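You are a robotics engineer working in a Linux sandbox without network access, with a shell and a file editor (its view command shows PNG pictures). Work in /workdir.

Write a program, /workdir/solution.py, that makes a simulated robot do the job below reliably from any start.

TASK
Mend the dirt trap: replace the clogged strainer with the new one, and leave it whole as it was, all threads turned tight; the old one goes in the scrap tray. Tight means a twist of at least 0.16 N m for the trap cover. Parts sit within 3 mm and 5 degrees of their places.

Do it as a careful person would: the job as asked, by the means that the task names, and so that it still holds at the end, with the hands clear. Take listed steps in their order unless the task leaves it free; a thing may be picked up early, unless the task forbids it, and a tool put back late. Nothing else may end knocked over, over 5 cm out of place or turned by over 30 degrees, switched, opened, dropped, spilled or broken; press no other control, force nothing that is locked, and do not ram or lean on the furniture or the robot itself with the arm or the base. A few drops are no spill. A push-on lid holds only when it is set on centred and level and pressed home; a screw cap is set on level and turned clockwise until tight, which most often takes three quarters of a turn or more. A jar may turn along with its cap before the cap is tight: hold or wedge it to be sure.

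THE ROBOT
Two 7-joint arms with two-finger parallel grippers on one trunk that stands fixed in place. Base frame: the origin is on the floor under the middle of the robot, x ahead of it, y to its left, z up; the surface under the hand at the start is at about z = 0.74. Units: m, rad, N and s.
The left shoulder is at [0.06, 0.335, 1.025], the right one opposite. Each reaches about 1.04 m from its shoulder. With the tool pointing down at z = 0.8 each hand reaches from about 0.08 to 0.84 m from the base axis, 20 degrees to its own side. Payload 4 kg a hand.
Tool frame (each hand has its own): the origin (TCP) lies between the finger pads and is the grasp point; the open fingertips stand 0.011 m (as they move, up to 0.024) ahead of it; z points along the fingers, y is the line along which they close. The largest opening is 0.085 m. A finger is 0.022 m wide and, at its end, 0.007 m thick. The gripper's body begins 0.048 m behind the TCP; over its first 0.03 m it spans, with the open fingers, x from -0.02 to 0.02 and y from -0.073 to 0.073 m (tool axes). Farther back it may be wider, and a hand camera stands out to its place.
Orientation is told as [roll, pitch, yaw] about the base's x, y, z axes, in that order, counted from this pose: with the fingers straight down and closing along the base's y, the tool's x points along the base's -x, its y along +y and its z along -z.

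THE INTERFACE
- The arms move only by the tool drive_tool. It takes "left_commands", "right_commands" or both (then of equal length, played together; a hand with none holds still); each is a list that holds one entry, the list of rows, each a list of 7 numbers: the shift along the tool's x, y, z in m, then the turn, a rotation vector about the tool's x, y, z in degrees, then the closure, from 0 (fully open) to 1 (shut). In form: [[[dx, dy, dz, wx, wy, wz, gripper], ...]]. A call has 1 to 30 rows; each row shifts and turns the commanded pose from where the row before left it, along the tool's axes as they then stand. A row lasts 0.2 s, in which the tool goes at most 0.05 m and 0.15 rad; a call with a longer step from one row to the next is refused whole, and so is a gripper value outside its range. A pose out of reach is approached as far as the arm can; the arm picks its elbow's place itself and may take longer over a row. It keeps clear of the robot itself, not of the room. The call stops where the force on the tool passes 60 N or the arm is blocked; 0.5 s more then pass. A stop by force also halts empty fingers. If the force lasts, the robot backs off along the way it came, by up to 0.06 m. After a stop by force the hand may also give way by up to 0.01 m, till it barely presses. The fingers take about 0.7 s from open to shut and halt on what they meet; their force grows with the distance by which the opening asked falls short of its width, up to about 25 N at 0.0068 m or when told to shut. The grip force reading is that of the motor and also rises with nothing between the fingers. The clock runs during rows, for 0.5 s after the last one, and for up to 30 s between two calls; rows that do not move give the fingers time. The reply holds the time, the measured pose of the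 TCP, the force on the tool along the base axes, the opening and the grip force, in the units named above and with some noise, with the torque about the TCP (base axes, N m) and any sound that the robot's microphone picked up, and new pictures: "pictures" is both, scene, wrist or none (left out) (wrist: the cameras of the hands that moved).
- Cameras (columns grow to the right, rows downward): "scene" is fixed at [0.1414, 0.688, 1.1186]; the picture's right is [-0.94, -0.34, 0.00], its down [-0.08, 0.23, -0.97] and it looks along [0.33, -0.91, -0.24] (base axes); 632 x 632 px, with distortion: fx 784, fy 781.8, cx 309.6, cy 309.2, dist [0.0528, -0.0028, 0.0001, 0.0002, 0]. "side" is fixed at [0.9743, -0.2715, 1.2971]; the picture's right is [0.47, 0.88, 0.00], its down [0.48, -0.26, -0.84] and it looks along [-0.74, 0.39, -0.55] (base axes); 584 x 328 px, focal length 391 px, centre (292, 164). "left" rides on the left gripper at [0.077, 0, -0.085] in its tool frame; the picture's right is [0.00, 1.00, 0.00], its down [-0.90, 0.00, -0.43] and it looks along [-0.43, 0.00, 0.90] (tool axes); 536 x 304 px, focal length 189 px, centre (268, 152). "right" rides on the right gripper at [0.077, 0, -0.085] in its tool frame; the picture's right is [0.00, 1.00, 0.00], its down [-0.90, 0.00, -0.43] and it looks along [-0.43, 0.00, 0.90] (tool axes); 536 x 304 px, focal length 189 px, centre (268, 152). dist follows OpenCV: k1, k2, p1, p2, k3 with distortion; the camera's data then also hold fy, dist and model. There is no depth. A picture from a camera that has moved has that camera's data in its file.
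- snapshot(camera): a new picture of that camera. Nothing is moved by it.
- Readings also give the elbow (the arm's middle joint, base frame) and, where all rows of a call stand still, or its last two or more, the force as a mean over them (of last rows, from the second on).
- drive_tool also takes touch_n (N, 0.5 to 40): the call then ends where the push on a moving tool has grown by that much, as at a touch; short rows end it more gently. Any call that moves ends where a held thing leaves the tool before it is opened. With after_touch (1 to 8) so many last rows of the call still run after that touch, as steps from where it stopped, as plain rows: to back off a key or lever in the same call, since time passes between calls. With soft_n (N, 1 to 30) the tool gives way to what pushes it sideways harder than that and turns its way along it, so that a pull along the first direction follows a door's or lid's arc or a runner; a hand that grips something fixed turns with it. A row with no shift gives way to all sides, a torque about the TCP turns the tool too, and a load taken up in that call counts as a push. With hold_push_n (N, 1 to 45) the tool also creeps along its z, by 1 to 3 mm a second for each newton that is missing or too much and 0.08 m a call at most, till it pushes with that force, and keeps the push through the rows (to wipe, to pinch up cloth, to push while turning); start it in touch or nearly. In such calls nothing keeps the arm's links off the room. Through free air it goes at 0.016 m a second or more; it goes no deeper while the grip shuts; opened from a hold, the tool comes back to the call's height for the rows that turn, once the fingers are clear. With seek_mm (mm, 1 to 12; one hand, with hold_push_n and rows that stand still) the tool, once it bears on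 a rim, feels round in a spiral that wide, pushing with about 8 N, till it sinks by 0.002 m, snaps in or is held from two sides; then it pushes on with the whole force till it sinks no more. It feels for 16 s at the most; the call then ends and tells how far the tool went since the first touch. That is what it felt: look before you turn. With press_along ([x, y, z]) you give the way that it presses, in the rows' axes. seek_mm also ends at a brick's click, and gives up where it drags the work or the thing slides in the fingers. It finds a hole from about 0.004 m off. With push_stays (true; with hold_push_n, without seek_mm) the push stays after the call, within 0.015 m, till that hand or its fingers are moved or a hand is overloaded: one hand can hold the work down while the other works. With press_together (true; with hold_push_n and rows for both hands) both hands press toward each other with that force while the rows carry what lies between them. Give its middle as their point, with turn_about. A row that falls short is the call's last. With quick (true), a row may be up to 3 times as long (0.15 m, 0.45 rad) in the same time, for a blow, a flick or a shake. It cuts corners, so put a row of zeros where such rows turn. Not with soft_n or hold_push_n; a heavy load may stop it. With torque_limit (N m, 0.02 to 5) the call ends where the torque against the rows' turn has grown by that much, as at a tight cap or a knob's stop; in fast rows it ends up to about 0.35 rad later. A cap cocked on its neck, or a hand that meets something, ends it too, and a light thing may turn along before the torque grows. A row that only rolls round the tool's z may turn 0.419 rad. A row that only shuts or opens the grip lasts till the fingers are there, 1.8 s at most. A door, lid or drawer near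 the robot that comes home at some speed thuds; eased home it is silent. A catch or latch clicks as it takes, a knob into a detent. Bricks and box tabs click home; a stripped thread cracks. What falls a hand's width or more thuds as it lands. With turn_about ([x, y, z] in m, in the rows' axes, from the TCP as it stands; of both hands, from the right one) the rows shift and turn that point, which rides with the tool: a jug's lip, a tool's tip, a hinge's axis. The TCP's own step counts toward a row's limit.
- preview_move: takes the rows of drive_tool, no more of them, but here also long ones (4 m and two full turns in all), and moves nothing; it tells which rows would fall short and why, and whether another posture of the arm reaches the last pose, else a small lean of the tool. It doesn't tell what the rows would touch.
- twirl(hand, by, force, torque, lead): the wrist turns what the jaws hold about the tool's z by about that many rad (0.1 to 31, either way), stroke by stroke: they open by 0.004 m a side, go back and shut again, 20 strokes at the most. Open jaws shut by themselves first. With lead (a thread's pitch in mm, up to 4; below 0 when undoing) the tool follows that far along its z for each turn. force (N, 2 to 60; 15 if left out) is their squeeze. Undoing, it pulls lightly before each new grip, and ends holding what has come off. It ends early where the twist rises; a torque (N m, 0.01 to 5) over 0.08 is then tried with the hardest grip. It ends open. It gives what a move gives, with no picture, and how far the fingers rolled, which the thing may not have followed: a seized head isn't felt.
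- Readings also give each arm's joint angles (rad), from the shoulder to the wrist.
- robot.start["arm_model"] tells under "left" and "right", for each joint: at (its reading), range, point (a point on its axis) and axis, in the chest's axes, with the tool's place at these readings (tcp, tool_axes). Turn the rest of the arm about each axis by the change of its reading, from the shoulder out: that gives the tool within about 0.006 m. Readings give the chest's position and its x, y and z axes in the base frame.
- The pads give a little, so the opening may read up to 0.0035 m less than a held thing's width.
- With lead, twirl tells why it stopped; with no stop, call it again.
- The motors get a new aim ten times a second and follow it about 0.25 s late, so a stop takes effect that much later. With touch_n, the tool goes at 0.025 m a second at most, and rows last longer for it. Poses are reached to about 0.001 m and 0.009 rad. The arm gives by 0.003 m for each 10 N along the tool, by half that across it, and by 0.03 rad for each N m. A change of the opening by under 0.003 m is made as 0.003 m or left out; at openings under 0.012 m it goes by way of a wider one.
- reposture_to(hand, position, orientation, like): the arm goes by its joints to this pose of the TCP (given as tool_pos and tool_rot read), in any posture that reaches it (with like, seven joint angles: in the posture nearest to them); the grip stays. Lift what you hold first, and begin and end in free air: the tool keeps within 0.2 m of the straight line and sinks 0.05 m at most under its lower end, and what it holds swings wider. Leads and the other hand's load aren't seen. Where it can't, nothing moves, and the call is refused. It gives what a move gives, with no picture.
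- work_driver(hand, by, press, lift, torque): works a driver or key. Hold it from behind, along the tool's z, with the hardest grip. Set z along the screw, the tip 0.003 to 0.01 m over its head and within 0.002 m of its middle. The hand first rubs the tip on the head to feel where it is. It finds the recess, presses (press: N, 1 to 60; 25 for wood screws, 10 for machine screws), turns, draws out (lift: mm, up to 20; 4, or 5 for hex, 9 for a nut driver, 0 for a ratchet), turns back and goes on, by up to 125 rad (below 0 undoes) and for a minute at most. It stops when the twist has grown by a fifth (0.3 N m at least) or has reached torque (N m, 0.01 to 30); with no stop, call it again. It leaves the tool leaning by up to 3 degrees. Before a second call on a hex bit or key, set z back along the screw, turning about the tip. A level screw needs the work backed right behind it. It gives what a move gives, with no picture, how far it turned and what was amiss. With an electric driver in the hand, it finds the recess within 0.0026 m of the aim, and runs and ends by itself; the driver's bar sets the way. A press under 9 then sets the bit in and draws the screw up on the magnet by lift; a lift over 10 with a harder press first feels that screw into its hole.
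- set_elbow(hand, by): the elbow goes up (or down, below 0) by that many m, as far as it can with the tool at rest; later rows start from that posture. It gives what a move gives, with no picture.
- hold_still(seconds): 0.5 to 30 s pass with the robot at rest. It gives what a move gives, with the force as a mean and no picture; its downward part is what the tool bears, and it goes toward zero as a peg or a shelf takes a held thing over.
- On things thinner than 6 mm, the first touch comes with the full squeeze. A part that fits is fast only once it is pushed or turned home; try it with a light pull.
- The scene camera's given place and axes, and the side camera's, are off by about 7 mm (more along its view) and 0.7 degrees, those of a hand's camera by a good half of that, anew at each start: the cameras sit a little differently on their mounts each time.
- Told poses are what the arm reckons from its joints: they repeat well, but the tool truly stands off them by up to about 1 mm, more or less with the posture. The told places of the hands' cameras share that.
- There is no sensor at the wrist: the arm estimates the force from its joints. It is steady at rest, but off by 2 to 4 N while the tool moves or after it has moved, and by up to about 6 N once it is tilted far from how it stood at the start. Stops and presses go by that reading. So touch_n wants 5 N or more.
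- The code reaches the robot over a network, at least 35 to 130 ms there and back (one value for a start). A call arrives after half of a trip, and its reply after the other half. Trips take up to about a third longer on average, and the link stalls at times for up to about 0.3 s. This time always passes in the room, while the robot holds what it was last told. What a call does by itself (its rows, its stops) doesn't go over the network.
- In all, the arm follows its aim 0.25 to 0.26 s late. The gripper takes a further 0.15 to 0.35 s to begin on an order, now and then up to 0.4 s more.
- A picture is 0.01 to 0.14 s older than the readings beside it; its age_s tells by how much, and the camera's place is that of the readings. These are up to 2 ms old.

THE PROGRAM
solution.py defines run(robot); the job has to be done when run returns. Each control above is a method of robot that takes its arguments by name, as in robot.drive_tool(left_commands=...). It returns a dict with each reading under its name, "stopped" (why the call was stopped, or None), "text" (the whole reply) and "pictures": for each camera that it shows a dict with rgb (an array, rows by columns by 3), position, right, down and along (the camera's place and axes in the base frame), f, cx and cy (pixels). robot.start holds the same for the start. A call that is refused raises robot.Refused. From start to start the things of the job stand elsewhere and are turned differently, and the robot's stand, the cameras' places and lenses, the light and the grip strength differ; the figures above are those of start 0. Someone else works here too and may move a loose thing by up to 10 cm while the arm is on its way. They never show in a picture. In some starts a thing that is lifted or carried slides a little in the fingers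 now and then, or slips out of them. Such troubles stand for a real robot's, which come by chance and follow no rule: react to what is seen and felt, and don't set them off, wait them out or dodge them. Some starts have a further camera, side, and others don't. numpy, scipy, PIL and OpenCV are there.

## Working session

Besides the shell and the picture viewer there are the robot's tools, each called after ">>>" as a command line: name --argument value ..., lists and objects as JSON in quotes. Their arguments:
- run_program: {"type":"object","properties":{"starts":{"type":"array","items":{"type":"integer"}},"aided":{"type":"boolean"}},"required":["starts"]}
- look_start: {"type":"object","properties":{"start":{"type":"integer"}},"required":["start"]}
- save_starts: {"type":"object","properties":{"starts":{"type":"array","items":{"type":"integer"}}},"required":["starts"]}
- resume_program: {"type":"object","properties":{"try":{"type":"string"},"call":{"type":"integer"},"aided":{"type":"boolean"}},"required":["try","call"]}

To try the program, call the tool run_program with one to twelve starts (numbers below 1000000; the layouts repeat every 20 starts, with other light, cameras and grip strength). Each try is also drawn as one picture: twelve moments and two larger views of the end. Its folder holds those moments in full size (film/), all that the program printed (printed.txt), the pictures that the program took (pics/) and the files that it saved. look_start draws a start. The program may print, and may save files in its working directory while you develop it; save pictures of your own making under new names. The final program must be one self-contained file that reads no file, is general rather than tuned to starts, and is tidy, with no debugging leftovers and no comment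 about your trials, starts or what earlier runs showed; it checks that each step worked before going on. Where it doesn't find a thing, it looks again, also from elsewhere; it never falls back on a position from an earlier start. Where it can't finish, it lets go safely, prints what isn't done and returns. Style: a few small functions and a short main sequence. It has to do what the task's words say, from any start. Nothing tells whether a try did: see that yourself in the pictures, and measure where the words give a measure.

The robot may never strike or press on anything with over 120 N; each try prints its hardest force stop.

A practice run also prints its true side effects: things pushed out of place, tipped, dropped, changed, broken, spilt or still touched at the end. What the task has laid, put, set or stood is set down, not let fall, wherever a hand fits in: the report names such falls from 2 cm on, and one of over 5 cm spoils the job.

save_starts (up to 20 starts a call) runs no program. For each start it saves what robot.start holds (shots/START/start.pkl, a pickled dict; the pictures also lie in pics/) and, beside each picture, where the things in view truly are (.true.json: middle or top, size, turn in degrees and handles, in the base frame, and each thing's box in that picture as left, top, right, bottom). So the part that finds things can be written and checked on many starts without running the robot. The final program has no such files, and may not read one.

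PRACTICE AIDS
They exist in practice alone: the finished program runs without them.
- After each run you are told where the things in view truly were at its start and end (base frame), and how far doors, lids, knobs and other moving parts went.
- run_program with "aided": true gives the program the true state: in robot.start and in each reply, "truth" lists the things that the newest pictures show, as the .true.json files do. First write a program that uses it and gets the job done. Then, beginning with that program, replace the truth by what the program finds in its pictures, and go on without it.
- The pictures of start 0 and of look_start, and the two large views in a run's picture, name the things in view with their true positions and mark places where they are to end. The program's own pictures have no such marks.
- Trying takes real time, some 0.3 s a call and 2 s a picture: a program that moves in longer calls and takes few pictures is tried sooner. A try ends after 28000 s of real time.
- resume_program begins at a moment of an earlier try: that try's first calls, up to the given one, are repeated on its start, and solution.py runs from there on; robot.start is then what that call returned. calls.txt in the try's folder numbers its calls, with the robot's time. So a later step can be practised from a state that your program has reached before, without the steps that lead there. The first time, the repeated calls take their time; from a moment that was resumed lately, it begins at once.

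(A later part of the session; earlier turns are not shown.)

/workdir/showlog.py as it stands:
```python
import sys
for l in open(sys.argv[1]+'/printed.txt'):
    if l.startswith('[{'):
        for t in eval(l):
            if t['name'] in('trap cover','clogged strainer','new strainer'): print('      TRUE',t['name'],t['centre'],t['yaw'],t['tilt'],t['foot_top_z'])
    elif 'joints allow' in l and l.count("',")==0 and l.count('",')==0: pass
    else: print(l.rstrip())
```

>>> run_program --starts '[0]' --aided true

```text
start 0: the program ran to its end; ended at 39 s after 42 calls; force stops 0; side effects: none; picture: runs/005_start0/film.png
truly, at the start (base frame, m): new strainer middle [0.516, -0.064, 0.768], turned -67.0 degrees; trap cover middle [0.42, 0.01, 0.812], turned -180.0 degrees; trap scrap top [0.575, 0.05, 0.744], turned -180.0 degrees; scrap tray middle [0.575, 0.05, 0.754], turned -180.0 degrees; dial lid middle [0.82, -0.05, 0.746], turned -180.0 degrees
truly, at the end (base frame, m): new strainer middle [0.516, -0.064, 0.768], turned -67.0 degrees; trap cover middle [0.42, 0.01, 0.812], turned -180.0 degrees; trap scrap top [0.575, 0.05, 0.744], turned -180.0 degrees; scrap tray middle [0.575, 0.05, 0.754], turned -180.0 degrees; dial lid middle [0.82, -0.05, 0.746], turned -180.0 degrees
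.0 q [1.461, 1.211, 1.827, 1.545, -1.206, 1.819, -2.964] STOP None
     ["right joints allow a turn about the tool's z of: [0.0, -6.283]"]
{'stopped': None, 'text': 'right hand would fall short: row 1 (row 1: joint 6, 7 at its end (1 is at the shoulder); short by 0.371 m and 0.0 rad; no clear posture reaches the last pose from here)', 'right hand would fall short': 'row 1 (row 1: joint 6, 7 at its end (1 is at the shoulder); short by 0.371 m and 0.0 rad; no clear posture reaches the last pose from here)', 'truth': [{'name': 'new strainer', 'centre': [0.516, -0.064, 0.768], 'size': [0.03, 0.03, 0.056], 'yaw': -67.0, 'tilt': 0, 'foot_top_z': [0.74, 0.796]}, {'name': 'trap cover', 'centre': [0.42, 0.01, 0.812], 'size': [0.05, 0.05, 0.044], 'yaw': -180.0, 'tilt': 0, 'foot_top_z': [0.79, 0.834]}, {'name': 'trap scrap', 'top': [0.575, 0.05, 0.744], 'size': [0.094, 0.124], 'yaw': -180.0}, {'name': 'scrap tray', 'centre': [0.575, 0.05, 0.754], 'size': [0.1, 0.13, 0.028], 'yaw': -180.0, 'tilt': 0, 'foot_top_z': [0.74, 0.768]}, {'name': 'dial lid', 'centre': [0.82, -0.05, 0.746], 'size': [0.056, 0.056, 0.012], 'yaw': -180.0, 'tilt': 0, 'foot_top_z': [0.74, 0.752]}], 'pictures': {}}
dict_keys(['stopped', 'text', 'taken', 'truth', 'pictures']) taken
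dict_keys(['stopped', 'text', 'clock', 'left_tool_pos', 'left_tool_rot', 'left_contact_force', 'left_mean force', 'left_ft_torque', 'left_grip_width', 'left_grasp_force', 'left_joint angles', 'left_elbow', 'right_tool_pos', 'right_tool_rot', 'right_contact_force', 'right_mean force', 'right_ft_torque', 'right_grip_width', 'right_grasp_force', 'right_joint angles', 'right_elbow', 'chest position', 'chest axes', 'truth', 'pictures']) clock: 39.2
left_tool_pos: [0.4828, 0.249, 1.0362]
left_tool_rot: [0.0, -0.002, 0.0]
left_contact_force: [-0.6, 0.7, -0.4]
left_mean force: [-0.53, 0.56, -0.34]
left_ft_torque: [-0.12, -0.1, -0.06]
left_grip_width: 0.0852
left_grasp_force: 0.0
left_joint angles: [-0.089, 0.333, -0.384, 1.513, 0.127, 1.318, 2.834]
left_elbow: [0.1939, 0.3479, 1.4231]
right_tool_pos: [0.4194, 0.0105, 0.9289]
right_tool_rot: [-0.002, -0.002, 0.002]
right_contact_force: [-0.6, 1.4, 0.7]
right_mean force: [-0.66, 1.38, 0.59]
right_ft_torque: [-0.19, -0.17, -0.01]
right_grip_width: 0.0852
right_grasp_force: 0.0
right_joint angles: [1.461, 1.213, 1.827, 1.543, -1.206, 1.819, -2.964]
right_elbow: [0.117, 0.062, 1.1671]
chest position: [0.0, 0.0001, 1.0249]
chest axes: [[1.0, 0.0, 0.0], [0.0, 1.0, 0.0], [0.0, 0.0, 1.0]]
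```

```bash
cd /workdir; python3 showlog.py runs/005_start0 | cut -c1-220 | head -64
```

```text
dict_keys(['stopped', 'text', 'clock', 'left_tool_pos', 'left_tool_rot', 'left_contact_force', 'left_ft_torque', 'left_grip_width', 'left_grasp_force', 'left_joint angles', 'left_elbow', 'right_tool_pos', 'right_tool_rot
go t 2.4 right [0.419, 0.0101, 0.9288] [0.0, -0.002, 0.0] F [-0.4, -1.7, -0.1] T [0.22, -0.19, -0.08] w 0.0852 0.0 q [0.276, 0.695, -0.838, 1.496, 0.539, 1.194, 1.943] STOP None
clock: 2.4
left_tool_pos: [0.4828, 0.2489, 1.0361]
left_tool_rot: [0.0, -0.002, 0.0]
left_contact_force: [-1.0, 0.8, 0.8]
left_ft_torque: [-0.1, -0.14, -0.02]
left_grip_width: 0.0852
left_grasp_force: 0.1
left_joint angles: [-0.087, 0.333, -0.384, 1.513, 0.127, 1.318, 2.834]
left_elbow: [0.1939, 0.3479, 1.4231]
right_tool_pos: [0.419, 0.0101, 0.9288]
right_tool_rot: [0.0, -0.002, 0.0]
right_contact_force: [-0.4, -1.7, -0.1]
right_ft_torque: [0.22, -0.19, -0.08]
right_grip_width: 0.0852
right_grasp_force: 0.0
right_joint angles: [0.276, 0.695, -0.838, 1.496, 0.539, 1.194, 1.943]
right_elbow: [0.3178, -0.2648, 1.3511]
chest position: [0.0, 0.0001, 1.0249]
chest axes: [[1.0, 0.0, 0.0], [0.0, 1.0, 0.0], [0.0, 0.0, 1.0]]
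dict_keys(['stopped', 'text', 'clock', 'left_tool_pos', 'left_tool_rot', 'left_contact_force', 'left_ft_torque', 'left_grip_width', 'left_grasp_force', 'left_joint angles', 'left_elbow', 'right_tool_pos', 'right_tool_rot
still t 3.2 right [0.419, 0.0098, 0.9292] [0.002, -0.002, 0.001] F [-0.5, -1.5, -0.3] T [0.2, -0.17, -0.05] w 0.0852 0.1 q [0.272, 0.693, -0.841, 1.497, 0.538, 1.19, 1.944] STOP None
still t 4.0 right [0.419, 0.0099, 0.9293] [0.002, -0.002, 0.001] F [-0.4, -1.5, -0.4] T [0.19, -0.16, -0.06] w 0.0852 0.1 q [0.272, 0.693, -0.841, 1.497, 0.538, 1.19, 1.944] STOP None
[0, 0, 0.03] t 4.8 right [0.4187, 0.0102, 0.8989] [0.002, 0.0, 0.001] F [0.4, -1.4, 0.7] T [0.15, -0.03, -0.02] w 0.0852 0.2 q [0.283, 0.728, -0.817, 1.543, 0.569, 1.119, 1.918] STOP None
   still t 5.6 right [0.4189, 0.0098, 0.8993] [0.002, -0.002, 0.0] F [0.6, -1.2, 0.5] T [0.09, 0.01, -0.02] w 0.0852 0.1 q [0.281, 0.726, -0.817, 1.545, 0.569, 1.119, 1.918] STOP None
[0, 0, -0.03] t 6.4 right [0.4195, 0.0096, 0.9298] [0.004, -0.002, 0.0] F [-0.7, 0.9, -1.0] T [-0.2, -0.16, -0.11] w 0.0852 0.2 q [0.271, 0.691, -0.84, 1.497, 0.538, 1.19, 1.944] STOP None
   still t 7.2 right [0.4193, 0.0097, 0.9292] [0.002, -0.002, 0.0] F [-0.7, 1.1, -0.4] T [-0.23, -0.14, -0.12] w 0.0852 0.0 q [0.272, 0.693, -0.84, 1.497, 0.538, 1.19, 1.944] STOP None
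[0.03, 0, 0] t 8.1 right [0.3895, 0.0104, 0.9298] [0.002, -0.005, 0.002] F [1.0, 2.4, -0.5] T [-0.31, 0.1, -0.25] w 0.0852 0.1 q [0.286, 0.649, -0.85, 1.576, 0.524, 1.154, 1.892] STOP None
   still t 8.9 right [0.3897, 0.0105, 0.9296] [0.002, -0.002, 0.0] F [0.5, 2.6, -0.7] T [-0.32, 0.04, -0.24] w 0.0852 0.0 q [0.284, 0.653, -0.852, 1.573, 0.522, 1.155, 1.894] STOP None
[-0.03, 0, 0] t 9.7 right [0.4191, 0.0103, 0.9287] [0.002, 0.002, 0.001] F [-3.0, -0.6, 0.5] T [0.08, -0.52, -0.14] w 0.0852 0.0 q [0.272, 0.695, -0.84, 1.496, 0.536, 1.192, 1.948] STOP None
   still t 10.5 right [0.4195, 0.0105, 0.929] [0.002, -0.002, 0.0] F [-2.4, -0.3, 0.3] T [-0.01, -0.44, -0.17] w 0.0852 0.1 q [0.274, 0.693, -0.838, 1.496, 0.538, 1.192, 1.946] STOP None
[0, 0.03, 0] t 11.3 right [0.4194, 0.0402, 0.929] [0.0, -0.002, 0.0] F [-0.5, -1.0, -0.7] T [0.17, -0.23, -0.08] w 0.0852 0.0 q [0.351, 0.733, -0.82, 1.414, 0.546, 1.229, 1.916] STOP None
   still t 12.1 right [0.4192, 0.04, 0.929] [0.002, -0.002, 0.0] F [-0.6, -0.7, -0.3] T [0.13, -0.21, -0.09] w 0.0852 0.1 q [0.349, 0.731, -0.822, 1.417, 0.546, 1.225, 1.918] STOP None
[0, -0.03, 0] t 12.9 right [0.4188, 0.0101, 0.9293] [0.003, -0.002, 0.002] F [-0.6, 1.3, -0.6] T [-0.2, -0.11, -0.13] w 0.0852 0.1 q [0.272, 0.691, -0.84, 1.499, 0.536, 1.187, 1.946] STOP None
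   still t 13.8 right [0.4192, 0.0102, 0.9294] [0.002, -0.002, 0.002] F [-0.6, 1.1, -0.6] T [-0.2, -0.1, -0.14] w 0.0852 0.0 q [0.274, 0.691, -0.838, 1.496, 0.536, 1.192, 1.946] STOP None
[0.001, 0, 0] t 14.6 right [0.4181, 0.0102, 0.9295] [0.002, -0.002, 0.0] F [-0.2, 0.8, -1.0] T [-0.14, -0.09, -0.18] w 0.0852 0.0 q [0.274, 0.689, -0.838, 1.501, 0.536, 1.189, 1.944] STOP None
   still t 15.4 right [0.4182, 0.0101, 0.9296] [0.002, -0.002, 0.0] F [-0.3, 0.9, -0.9] T [-0.15, -0.09, -0.18] w 0.0852 0.0 q [0.274, 0.689, -0.838, 1.499, 0.534, 1.19, 1.944] STOP None
[0.001, 0, 0] t 16.2 right [0.4178, 0.01, 0.9294] [0.002, 0.0, 0.0] F [0.3, 0.9, -1.2] T [-0.16, -0.02, -0.17] w 0.0852 0.1 q [0.274, 0.689, -0.838, 1.501, 0.534, 1.189, 1.944] STOP None
   still t 17.0 right [0.4172, 0.0097, 0.9296] [0.002, -0.002, 0.0] F [0.3, 0.7, -0.9] T [-0.11, 0.0, -0.17] w 0.0852 0.0 q [0.274, 0.688, -0.838, 1.503, 0.534, 1.189, 1.943] STOP None
[-0.001, 0, 0] t 17.8 right [0.4183, 0.01, 0.9294] [0.002, -0.002, 0.0] F [-0.4, 0.9, -0.7] T [-0.18, -0.12, -0.18] w 0.0852 0.1 q [0.274, 0.691, -0.838, 1.499, 0.534, 1.19, 1.944] STOP None
   still t 18.6 right [0.4183, 0.01, 0.9294] [0.002, -0.002, 0.0] F [-0.1, 1.2, -0.9] T [-0.22, -0.1, -0.19] w 0.0852 0.2 q [0.274, 0.689, -0.838, 1.499, 0.534, 1.19, 1.944] STOP None
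[-0.001, 0, 0] t 19.4 right [0.4193, 0.0104, 0.9297] [0.002, -0.002, 0.0] F [0.0, 0.3, -1.1] T [-0.1, -0.08, -0.18] w 0.0852 0.0 q [0.274, 0.691, -0.838, 1.496, 0.536, 1.192, 1.946] STOP None
   still t 20.2 right [0.4193, 0.0104, 0.9296] [0.002, -0.002, 0.0] F [-0.1, 0.4, -1.1] T [-0.11, -0.08, -0.19] w 0.0852 0.1 q [0.274, 0.691, -0.838, 1.496, 0.536, 1.19, 1.946] STOP None
[0, 0.0005, 0] t 21.0 right [0.4193, 0.0104, 0.9297] [0.002, -0.002, 0.0] F [0.0, 0.2, -1.0] T [-0.08, -0.05, -0.18] w 0.0852 0.0 q [0.274, 0.691, -0.838, 1.496, 0.536, 1.19, 1.946] STOP None
   still t 21.9 right [0.4193, 0.0104, 0.9296] [0.002, -0.002, 0.0] F [0.2, 0.3, -1.0] T [-0.1, -0.01, -0.17] w 0.0852 0.0 q [0.274, 0.691, -0.838, 1.496, 0.536, 1.19, 1.946] STOP None
[0, 0.0005, 0] t 22.7 right [0.4196, 0.0116, 0.9295] [0.002, -0.002, 0.0] F [-0.8, -0.3, -0.6] T [0.02, -0.17, -0.16] w 0.0852 0.1 q [0.278, 0.695, -0.836, 1.491, 0.536, 1.194, 1.946] STOP None
   still t 23.5 right [0.4194, 0.0111, 0.9293] [0.002, -0.002, 0.0] F [-0.6, -0.1, -1.0] T [-0.01, -0.16, -0.13] w 0.0852 0.0 q [0.276, 0.693, -0.836, 1.494, 0.536, 1.192, 1.946] STOP None
[0, -0.0005, 0] t 24.3 right [0.4194, 0.0111, 0.9293] [0.002, -0.002, 0.0] F [-0.7, -0.2, -0.9] T [0.0, -0.15, -0.13] w 0.0852 0.0 q [0.276, 0.693, -0.836, 1.494, 0.536, 1.192, 1.946] STOP None
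   still t 25.1 right [0.4194, 0.0111, 0.9293] [0.002, -0.002, 0.0] F [-0.6, -0.2, -1.0] T [0.02, -0.16, -0.15] w 0.0852 0.1 q [0.276, 0.693, -0.836, 1.494, 0.536, 1.192, 1.946] STOP None
[0, -0.0005, 0] t 25.9 right [0.4198, 0.0101, 0.9296] [0.002, -0.002, 0.0] F [-0.7, 0.5, -1.0] T [-0.08, -0.16, -0.14] w 0.0852 0.1 q [0.274, 0.693, -0.838, 1.496, 0.536, 1.192, 1.948] STOP None
   still t 26.7 right [0.4198, 0.0102, 0.9297] [0.002, -0.002, 0.0] F [-0.6, 0.7, -1.1] T [-0.12, -0.14, -0.14] w 0.0852 0.0 q [0.274, 0.693, -0.838, 1.496, 0.536, 1.192, 1.948] STOP None
roll t 28.6 right [0.4192, 0.0103, 0.9293] [-0.002, 0.0, -1.572] F [0.0, -0.1, -0.4] T [-0.08, 0.05, -0.2] w 0.0852 0.1 q [0.915, 0.545, 0.253, 1.52, -0.147, 1.096, 0.939] STOP None
   still t 29.4 right [0.4193, 0.0102, 0.9292] [-0.002, 0.0, -1.571] F [0.2, 0.0, -0.3] T [-0.09, 0.09, -0.23] w 0.0852 0.2 q [0.913, 0.545, 0.251, 1.52, -0.147, 1.096, 0.941] STOP None
roll t 31.2 right [0.4192, 0.01, 0.9295] [-0.003, 0.002, 3.14] F [-1.5, 0.4, 0.2] T [-0.13, -0.25, -0.11] w 0.0852 0.1 q [1.433, 0.827, 1.279, 1.548, -0.806, 1.372, -0.082] STOP None
   still t 32.0 right [0.4193, 0.0105, 0.9293] [-0.004, 0.0, -3.14] F [-1.0, 0.8, 0.3] T [-0.24, -0.23, -0.14] w 0.0852 0.0 q [1.431, 0.827, 1.276, 1.545, -0.805, 1.372, -0.08] STOP None
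roll t 34.1 right [0.4194, 0.0096, 0.9291] [-0.003, 0.002, 1.566] F [-0.2, 0.4, 0.1] T [-0.15, -0.05, -0.04] w 0.0852 0.1 q [1.48, 1.042, 1.602, 1.546, -1.04, 1.607, -1.491] STOP None
   still t 34.9 right [0.4194, 0.01, 0.9295] [-0.002, 0.002, 1.569] F [0.3, 1.1, 0.6] T [-0.21, 0.01, -0.07] w 0.0852 0.1 q [1.48, 1.04, 1.6, 1.546, -1.038, 1.607, -1.487] STOP None
roll t 37.1 right [0.4196, 0.0104, 0.9289] [-0.003, -0.002, -0.003] F [-0.7, 1.3, 0.4] T [-0.18, -0.18, -0.02] w 0.0852 0.0 q [1.459, 1.213, 1.827, 1.543, -1.206, 1.819, -2.967] STOP None
   still t 37.9 right [0.4194, 0.0105, 0.929] [-0.002, -0.002, 0.002] F [-0.6, 1.3, 0.6] T [-0.16, -0.18, -0.03] w 0.0852 0.0 q [1.461, 1.211, 1.827, 1.545, -1.206, 1.819, -2.964] STOP None
{'stopped': None, 'text': 'right hand would fall short: row 1 (row 1: joint 6, 7 at its end (1 is at the shoulder); short by 0.371 m and 0.0 rad; no clear posture reaches the last pose from here)', 'right hand would fall
dict_keys(['stopped', 'text', 'taken', 'truth', 'pictures']) taken
dict_keys(['stopped', 'text', 'clock', 'left_tool_pos', 'left_tool_rot', 'left_contact_force', 'left_mean force', 'left_ft_torque', 'left_grip_width', 'left_grasp_force', 'left_joint angles', 'left_elbow', 'right_tool_po
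left_tool_pos: [0.4828, 0.249, 1.0362]
```

```bash
cd /workdir; cat > lib1.py <<'E'
import numpy as np, cv2, pickle, json
from scipy.spatial.transform import Rotation as Rot
R0=np.diag([-1.,1,-1])
def rmat(rpy): return Rot.from_euler('xyz',rpy).as_matrix()@R0
LOG=[]
class W: last=None; T={}
def upd(rep,tag=''):
    if 'clock' in rep: W.last=rep
    for x in rep.get('truth',[]): W.T[x['name']]=x
    for k,p in rep['pictures'].items():
        LOG.append(dict(tag=tag,cam=k,pic=p,truth=dict(W.T),state={a:b for a,b in W.last.items() if a not in('pictures','truth','text','arm_model')}))
class Arm:
    def __init__(s,robot,name):
        s.r=robot; s.n=name; s.g=0.; s.sync(); s.held=None
        s.sh=np.array([0.06,0.335 if name=='left' else -0.335])
    def sync(s): s.ap=s.p; s.aR=s.R
    @property
    def p(s): return np.array(W.last[s.n+'_tool_pos'])
    @property
    def R(s): return rmat(W.last[s.n+'_tool_rot'])
    @property
    def w(s): return W.last[s.n+'_grip_width']
    def show(s,tag):
        l=W.last; n=s.n
        h=''
        if s.held and s.held in W.T:
            t=W.T[s.held]; h='HELD %s %s tilt %s yaw %s'%(s.held[:5],np.round(s.R.T@(t['centre']-s.p)*1000,1),t['tilt'],t['yaw'])
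        print(tag,'t',l['clock'],n,l[n+'_tool_pos'],l[n+'_tool_rot'],'F',l[n+'_contact_force'],'w',l[n+'_grip_width'],l[n+'_grasp_force'],h,'STOP %s'%l['stopped'] if l['stopped'] else '')
        extra=[x for x in l['text'].split('\n') if not x.startswith(('left','right','clock','chest','stopped'))]
        if extra: print('    ',extra)
    def drive(s,rows,tag='',**k):
        upd(s.r.drive_tool(**{s.n+'_commands':[[list(map(float,r)) for r in rows]]},**k),tag); s.show(tag); return W.last
    def go(s,p,rpy=None,g=None,step=0.03,tag='go',**k):
        if g is not None: s.g=g
        R=s.aR; Rt=R if rpy is None else rmat(rpy)
        rv=Rot.from_matrix(R.T@Rt).as_rotvec(); d=np.array(p)-s.ap
        n=int(max(1,np.ceil(np.linalg.norm(d)/step),np.ceil(np.linalg.norm(rv)/0.14)))
        rows=[]
        for i in range(n):
            Ri=R@Rot.from_rotvec(rv*i/n).as_matrix()
            rows.append([*(Ri.T@d/n),*np.degrees(rv/n),s.g])
        for i in range(0,n,30):
            s.drive(rows[i:i+30],tag,**k)
            if W.last['stopped']: s.sync(); return False
        s.ap=np.array(p,float); s.aR=Rt
        s.ap+=0.4*(s.p-s.ap); s.aR=s.aR@Rot.from_rotvec(0.4*Rot.from_matrix(s.aR.T@s.R).as_rotvec()).as_matrix()
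        return True
    def grip(s,g,tag='grip',**k):
        s.g=g; s.drive([[0,0,0,0,0,0,g]],tag,**k)
        if W.last['stopped']: s.sync()
    def call(s,f,**k):
        upd(getattr(s.r,f)(hand=s.n,**k)); s.show(f+str(k)); s.sync(); return W.last
E
cat lib1.py > solution.py; cat >> solution.py <<'E'
class Lost(Exception): pass
def pos(n): return np.array(W.T[n]['centre'])
def pick(A,n,trap):
    for k in range(4):
        c=pos(n); top=W.T[n]['foot_top_z'][1]
        d=trap-c[:2]; yaw=0
        if np.linalg.norm(d)>0.03 and np.linalg.norm(d)<0.13: yaw=(np.arctan2(d[1],d[0])+np.pi/2)%np.pi-np.pi/2
        A.go([*A.p[:2],0.89]); A.go([c[0],c[1],0.89],[0,0,yaw],g=0,tag='over '+n,pictures='wrist')
        gz=top+(0.002 if 'str' in n else -0.012)
        ok=True
        for z in (top+0.05,top+0.03,top+0.022,gz):
            A.go([c[0],c[1],z],step=0.01,g=0.2 if 'str' in n else 0,tag='near '+n,pictures='wrist')
            if np.linalg.norm(pos(n)-c)>0.003: print('MOVED',n,c,pos(n)); ok=False; break
        if ok:
            A.held=n; A.grip(1,tag='gripped '+n,pictures='wrist'); return
    raise Lost(n)
def chk(A):
    if A.w<0.02: raise Lost(A.held)
def carry(A,xy,z,yaw=0,tag=''):
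    A.go([*A.ap[:2],z],step=0.015,tag='lifted '+A.held,pictures='wrist'); chk(A)
    p0=A.ap.copy(); p1=np.array([*xy,z])
    A.go((p0+p1)/2,tag='half'); chk(A)
    A.go(p1,[0,0,yaw],tag='carried '+A.held,pictures='wrist'); chk(A)
def place(A,xy,zfoot):
    t=W.T[A.held]; off=np.array(t['centre'])-A.p; dz=A.p[2]-t['foot_top_z'][0]
    A.go([*(xy-off[:2]),A.ap[2]],tag='aim')
    A.go([*(xy-off[:2]),zfoot+dz+0.008],step=0.01,touch_n=8,tag='low '+A.held,pictures='wrist'); chk(A)
    A.go([*(xy-off[:2]),zfoot+dz-0.008],step=0.002,touch_n=6,tag='touch'); chk(A)
def release(A):
    A.grip(0.3 if 'str' in A.held else 0); n=A.held; A.held=None
    A.go([*A.ap[:2],0.88],tag='left '+n,pictures='wrist'); print('   ',W.T[n])
def job(robot):
    upd(robot.start,'start')
    c=pos('trap cover')[:2]
    R=Arm(robot,'right'); L=Arm(robot,'left')
    A,B=(R,L)
    tray=np.array(W.T['trap scrap']['top'][:2])
    if np.linalg.norm(tray-R.sh)>0.7 and np.linalg.norm(tray-L.sh)<0.68 and np.linalg.norm(pos('new strainer')[:2]-L.sh)<0.68: A,B=L,R
    B.go([0.38,np.sign(B.sh[1])*0.45,1.06])
    for dp,rpy in (((0,0,0.95),(0,0,0)),((0.03,0.05,0.89),(0.3,0,0)),((0,0,0.88),(0,0,1.2)),((0.05,0,0.88),(0,0.3,0)),((0,0,0.88),(0,0,-1.2))):
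        A.go(np.array([*c,0])+dp,rpy,tag='calib',pictures='wrist')
    A.go([*c,0.88],[0,0,0],tag='calib',pictures='wrist')
    A.go([*c,0.822],tag='calib',pictures='wrist')
    A.held='trap cover'
    A.grip(1,tag='gripped on',pictures='wrist')
    for i in range(4):
        A.call('twirl',by=-25,force=30,lead=-2)
        if A.w<0.055: break
    A.g=1
    best=None
    for a in np.arange(0,6.28,0.3):
        q=c+0.13*np.array([np.cos(a),np.sin(a)])
        s=min(np.linalg.norm(q-tray)-0.07,np.linalg.norm(q-pos('new strainer')[:2]),0.12)-0.05*np.linalg.norm(q-A.sh)
        if best is None or s>best[0]: best=(s,q)
    spot=best[1]
    carry(A,spot,0.875); place(A,spot,0.74); release(A)
    pick(A,'clogged strainer',c)
    def tr():
        t=np.array(W.T['trap scrap']['top'][:2]); d=A.sh-t; return t+0.02*d/np.linalg.norm(d)
    carry(A,tr(),0.872); place(A,tr(),0.744); release(A)
    pick(A,'new strainer',c)
    carry(A,c,0.872); place(A,c,0.77); release(A)
    pick(A,'trap cover',c)
    carry(A,c,0.875); place(A,c,0.796)
    for i in range(4):
        A.call('twirl',by=25,force=30,lead=2,torque=0.25)
        if W.last['stopped']: break
    A.g=0.1; A.held=None
    A.go([*A.ap[:2],0.92],tag='end',pictures='both')
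def run(robot):
    try: job(robot)
    except Lost as e:
        print('LOST',e); upd(robot.hold_still(seconds=2)); 
        for k in ('scene','right'): upd(robot.snapshot(camera=k),'lost')
        print(W.T)
    pickle.dump(LOG,open('log.pkl','wb'))
E
```

```text
(no output)
```

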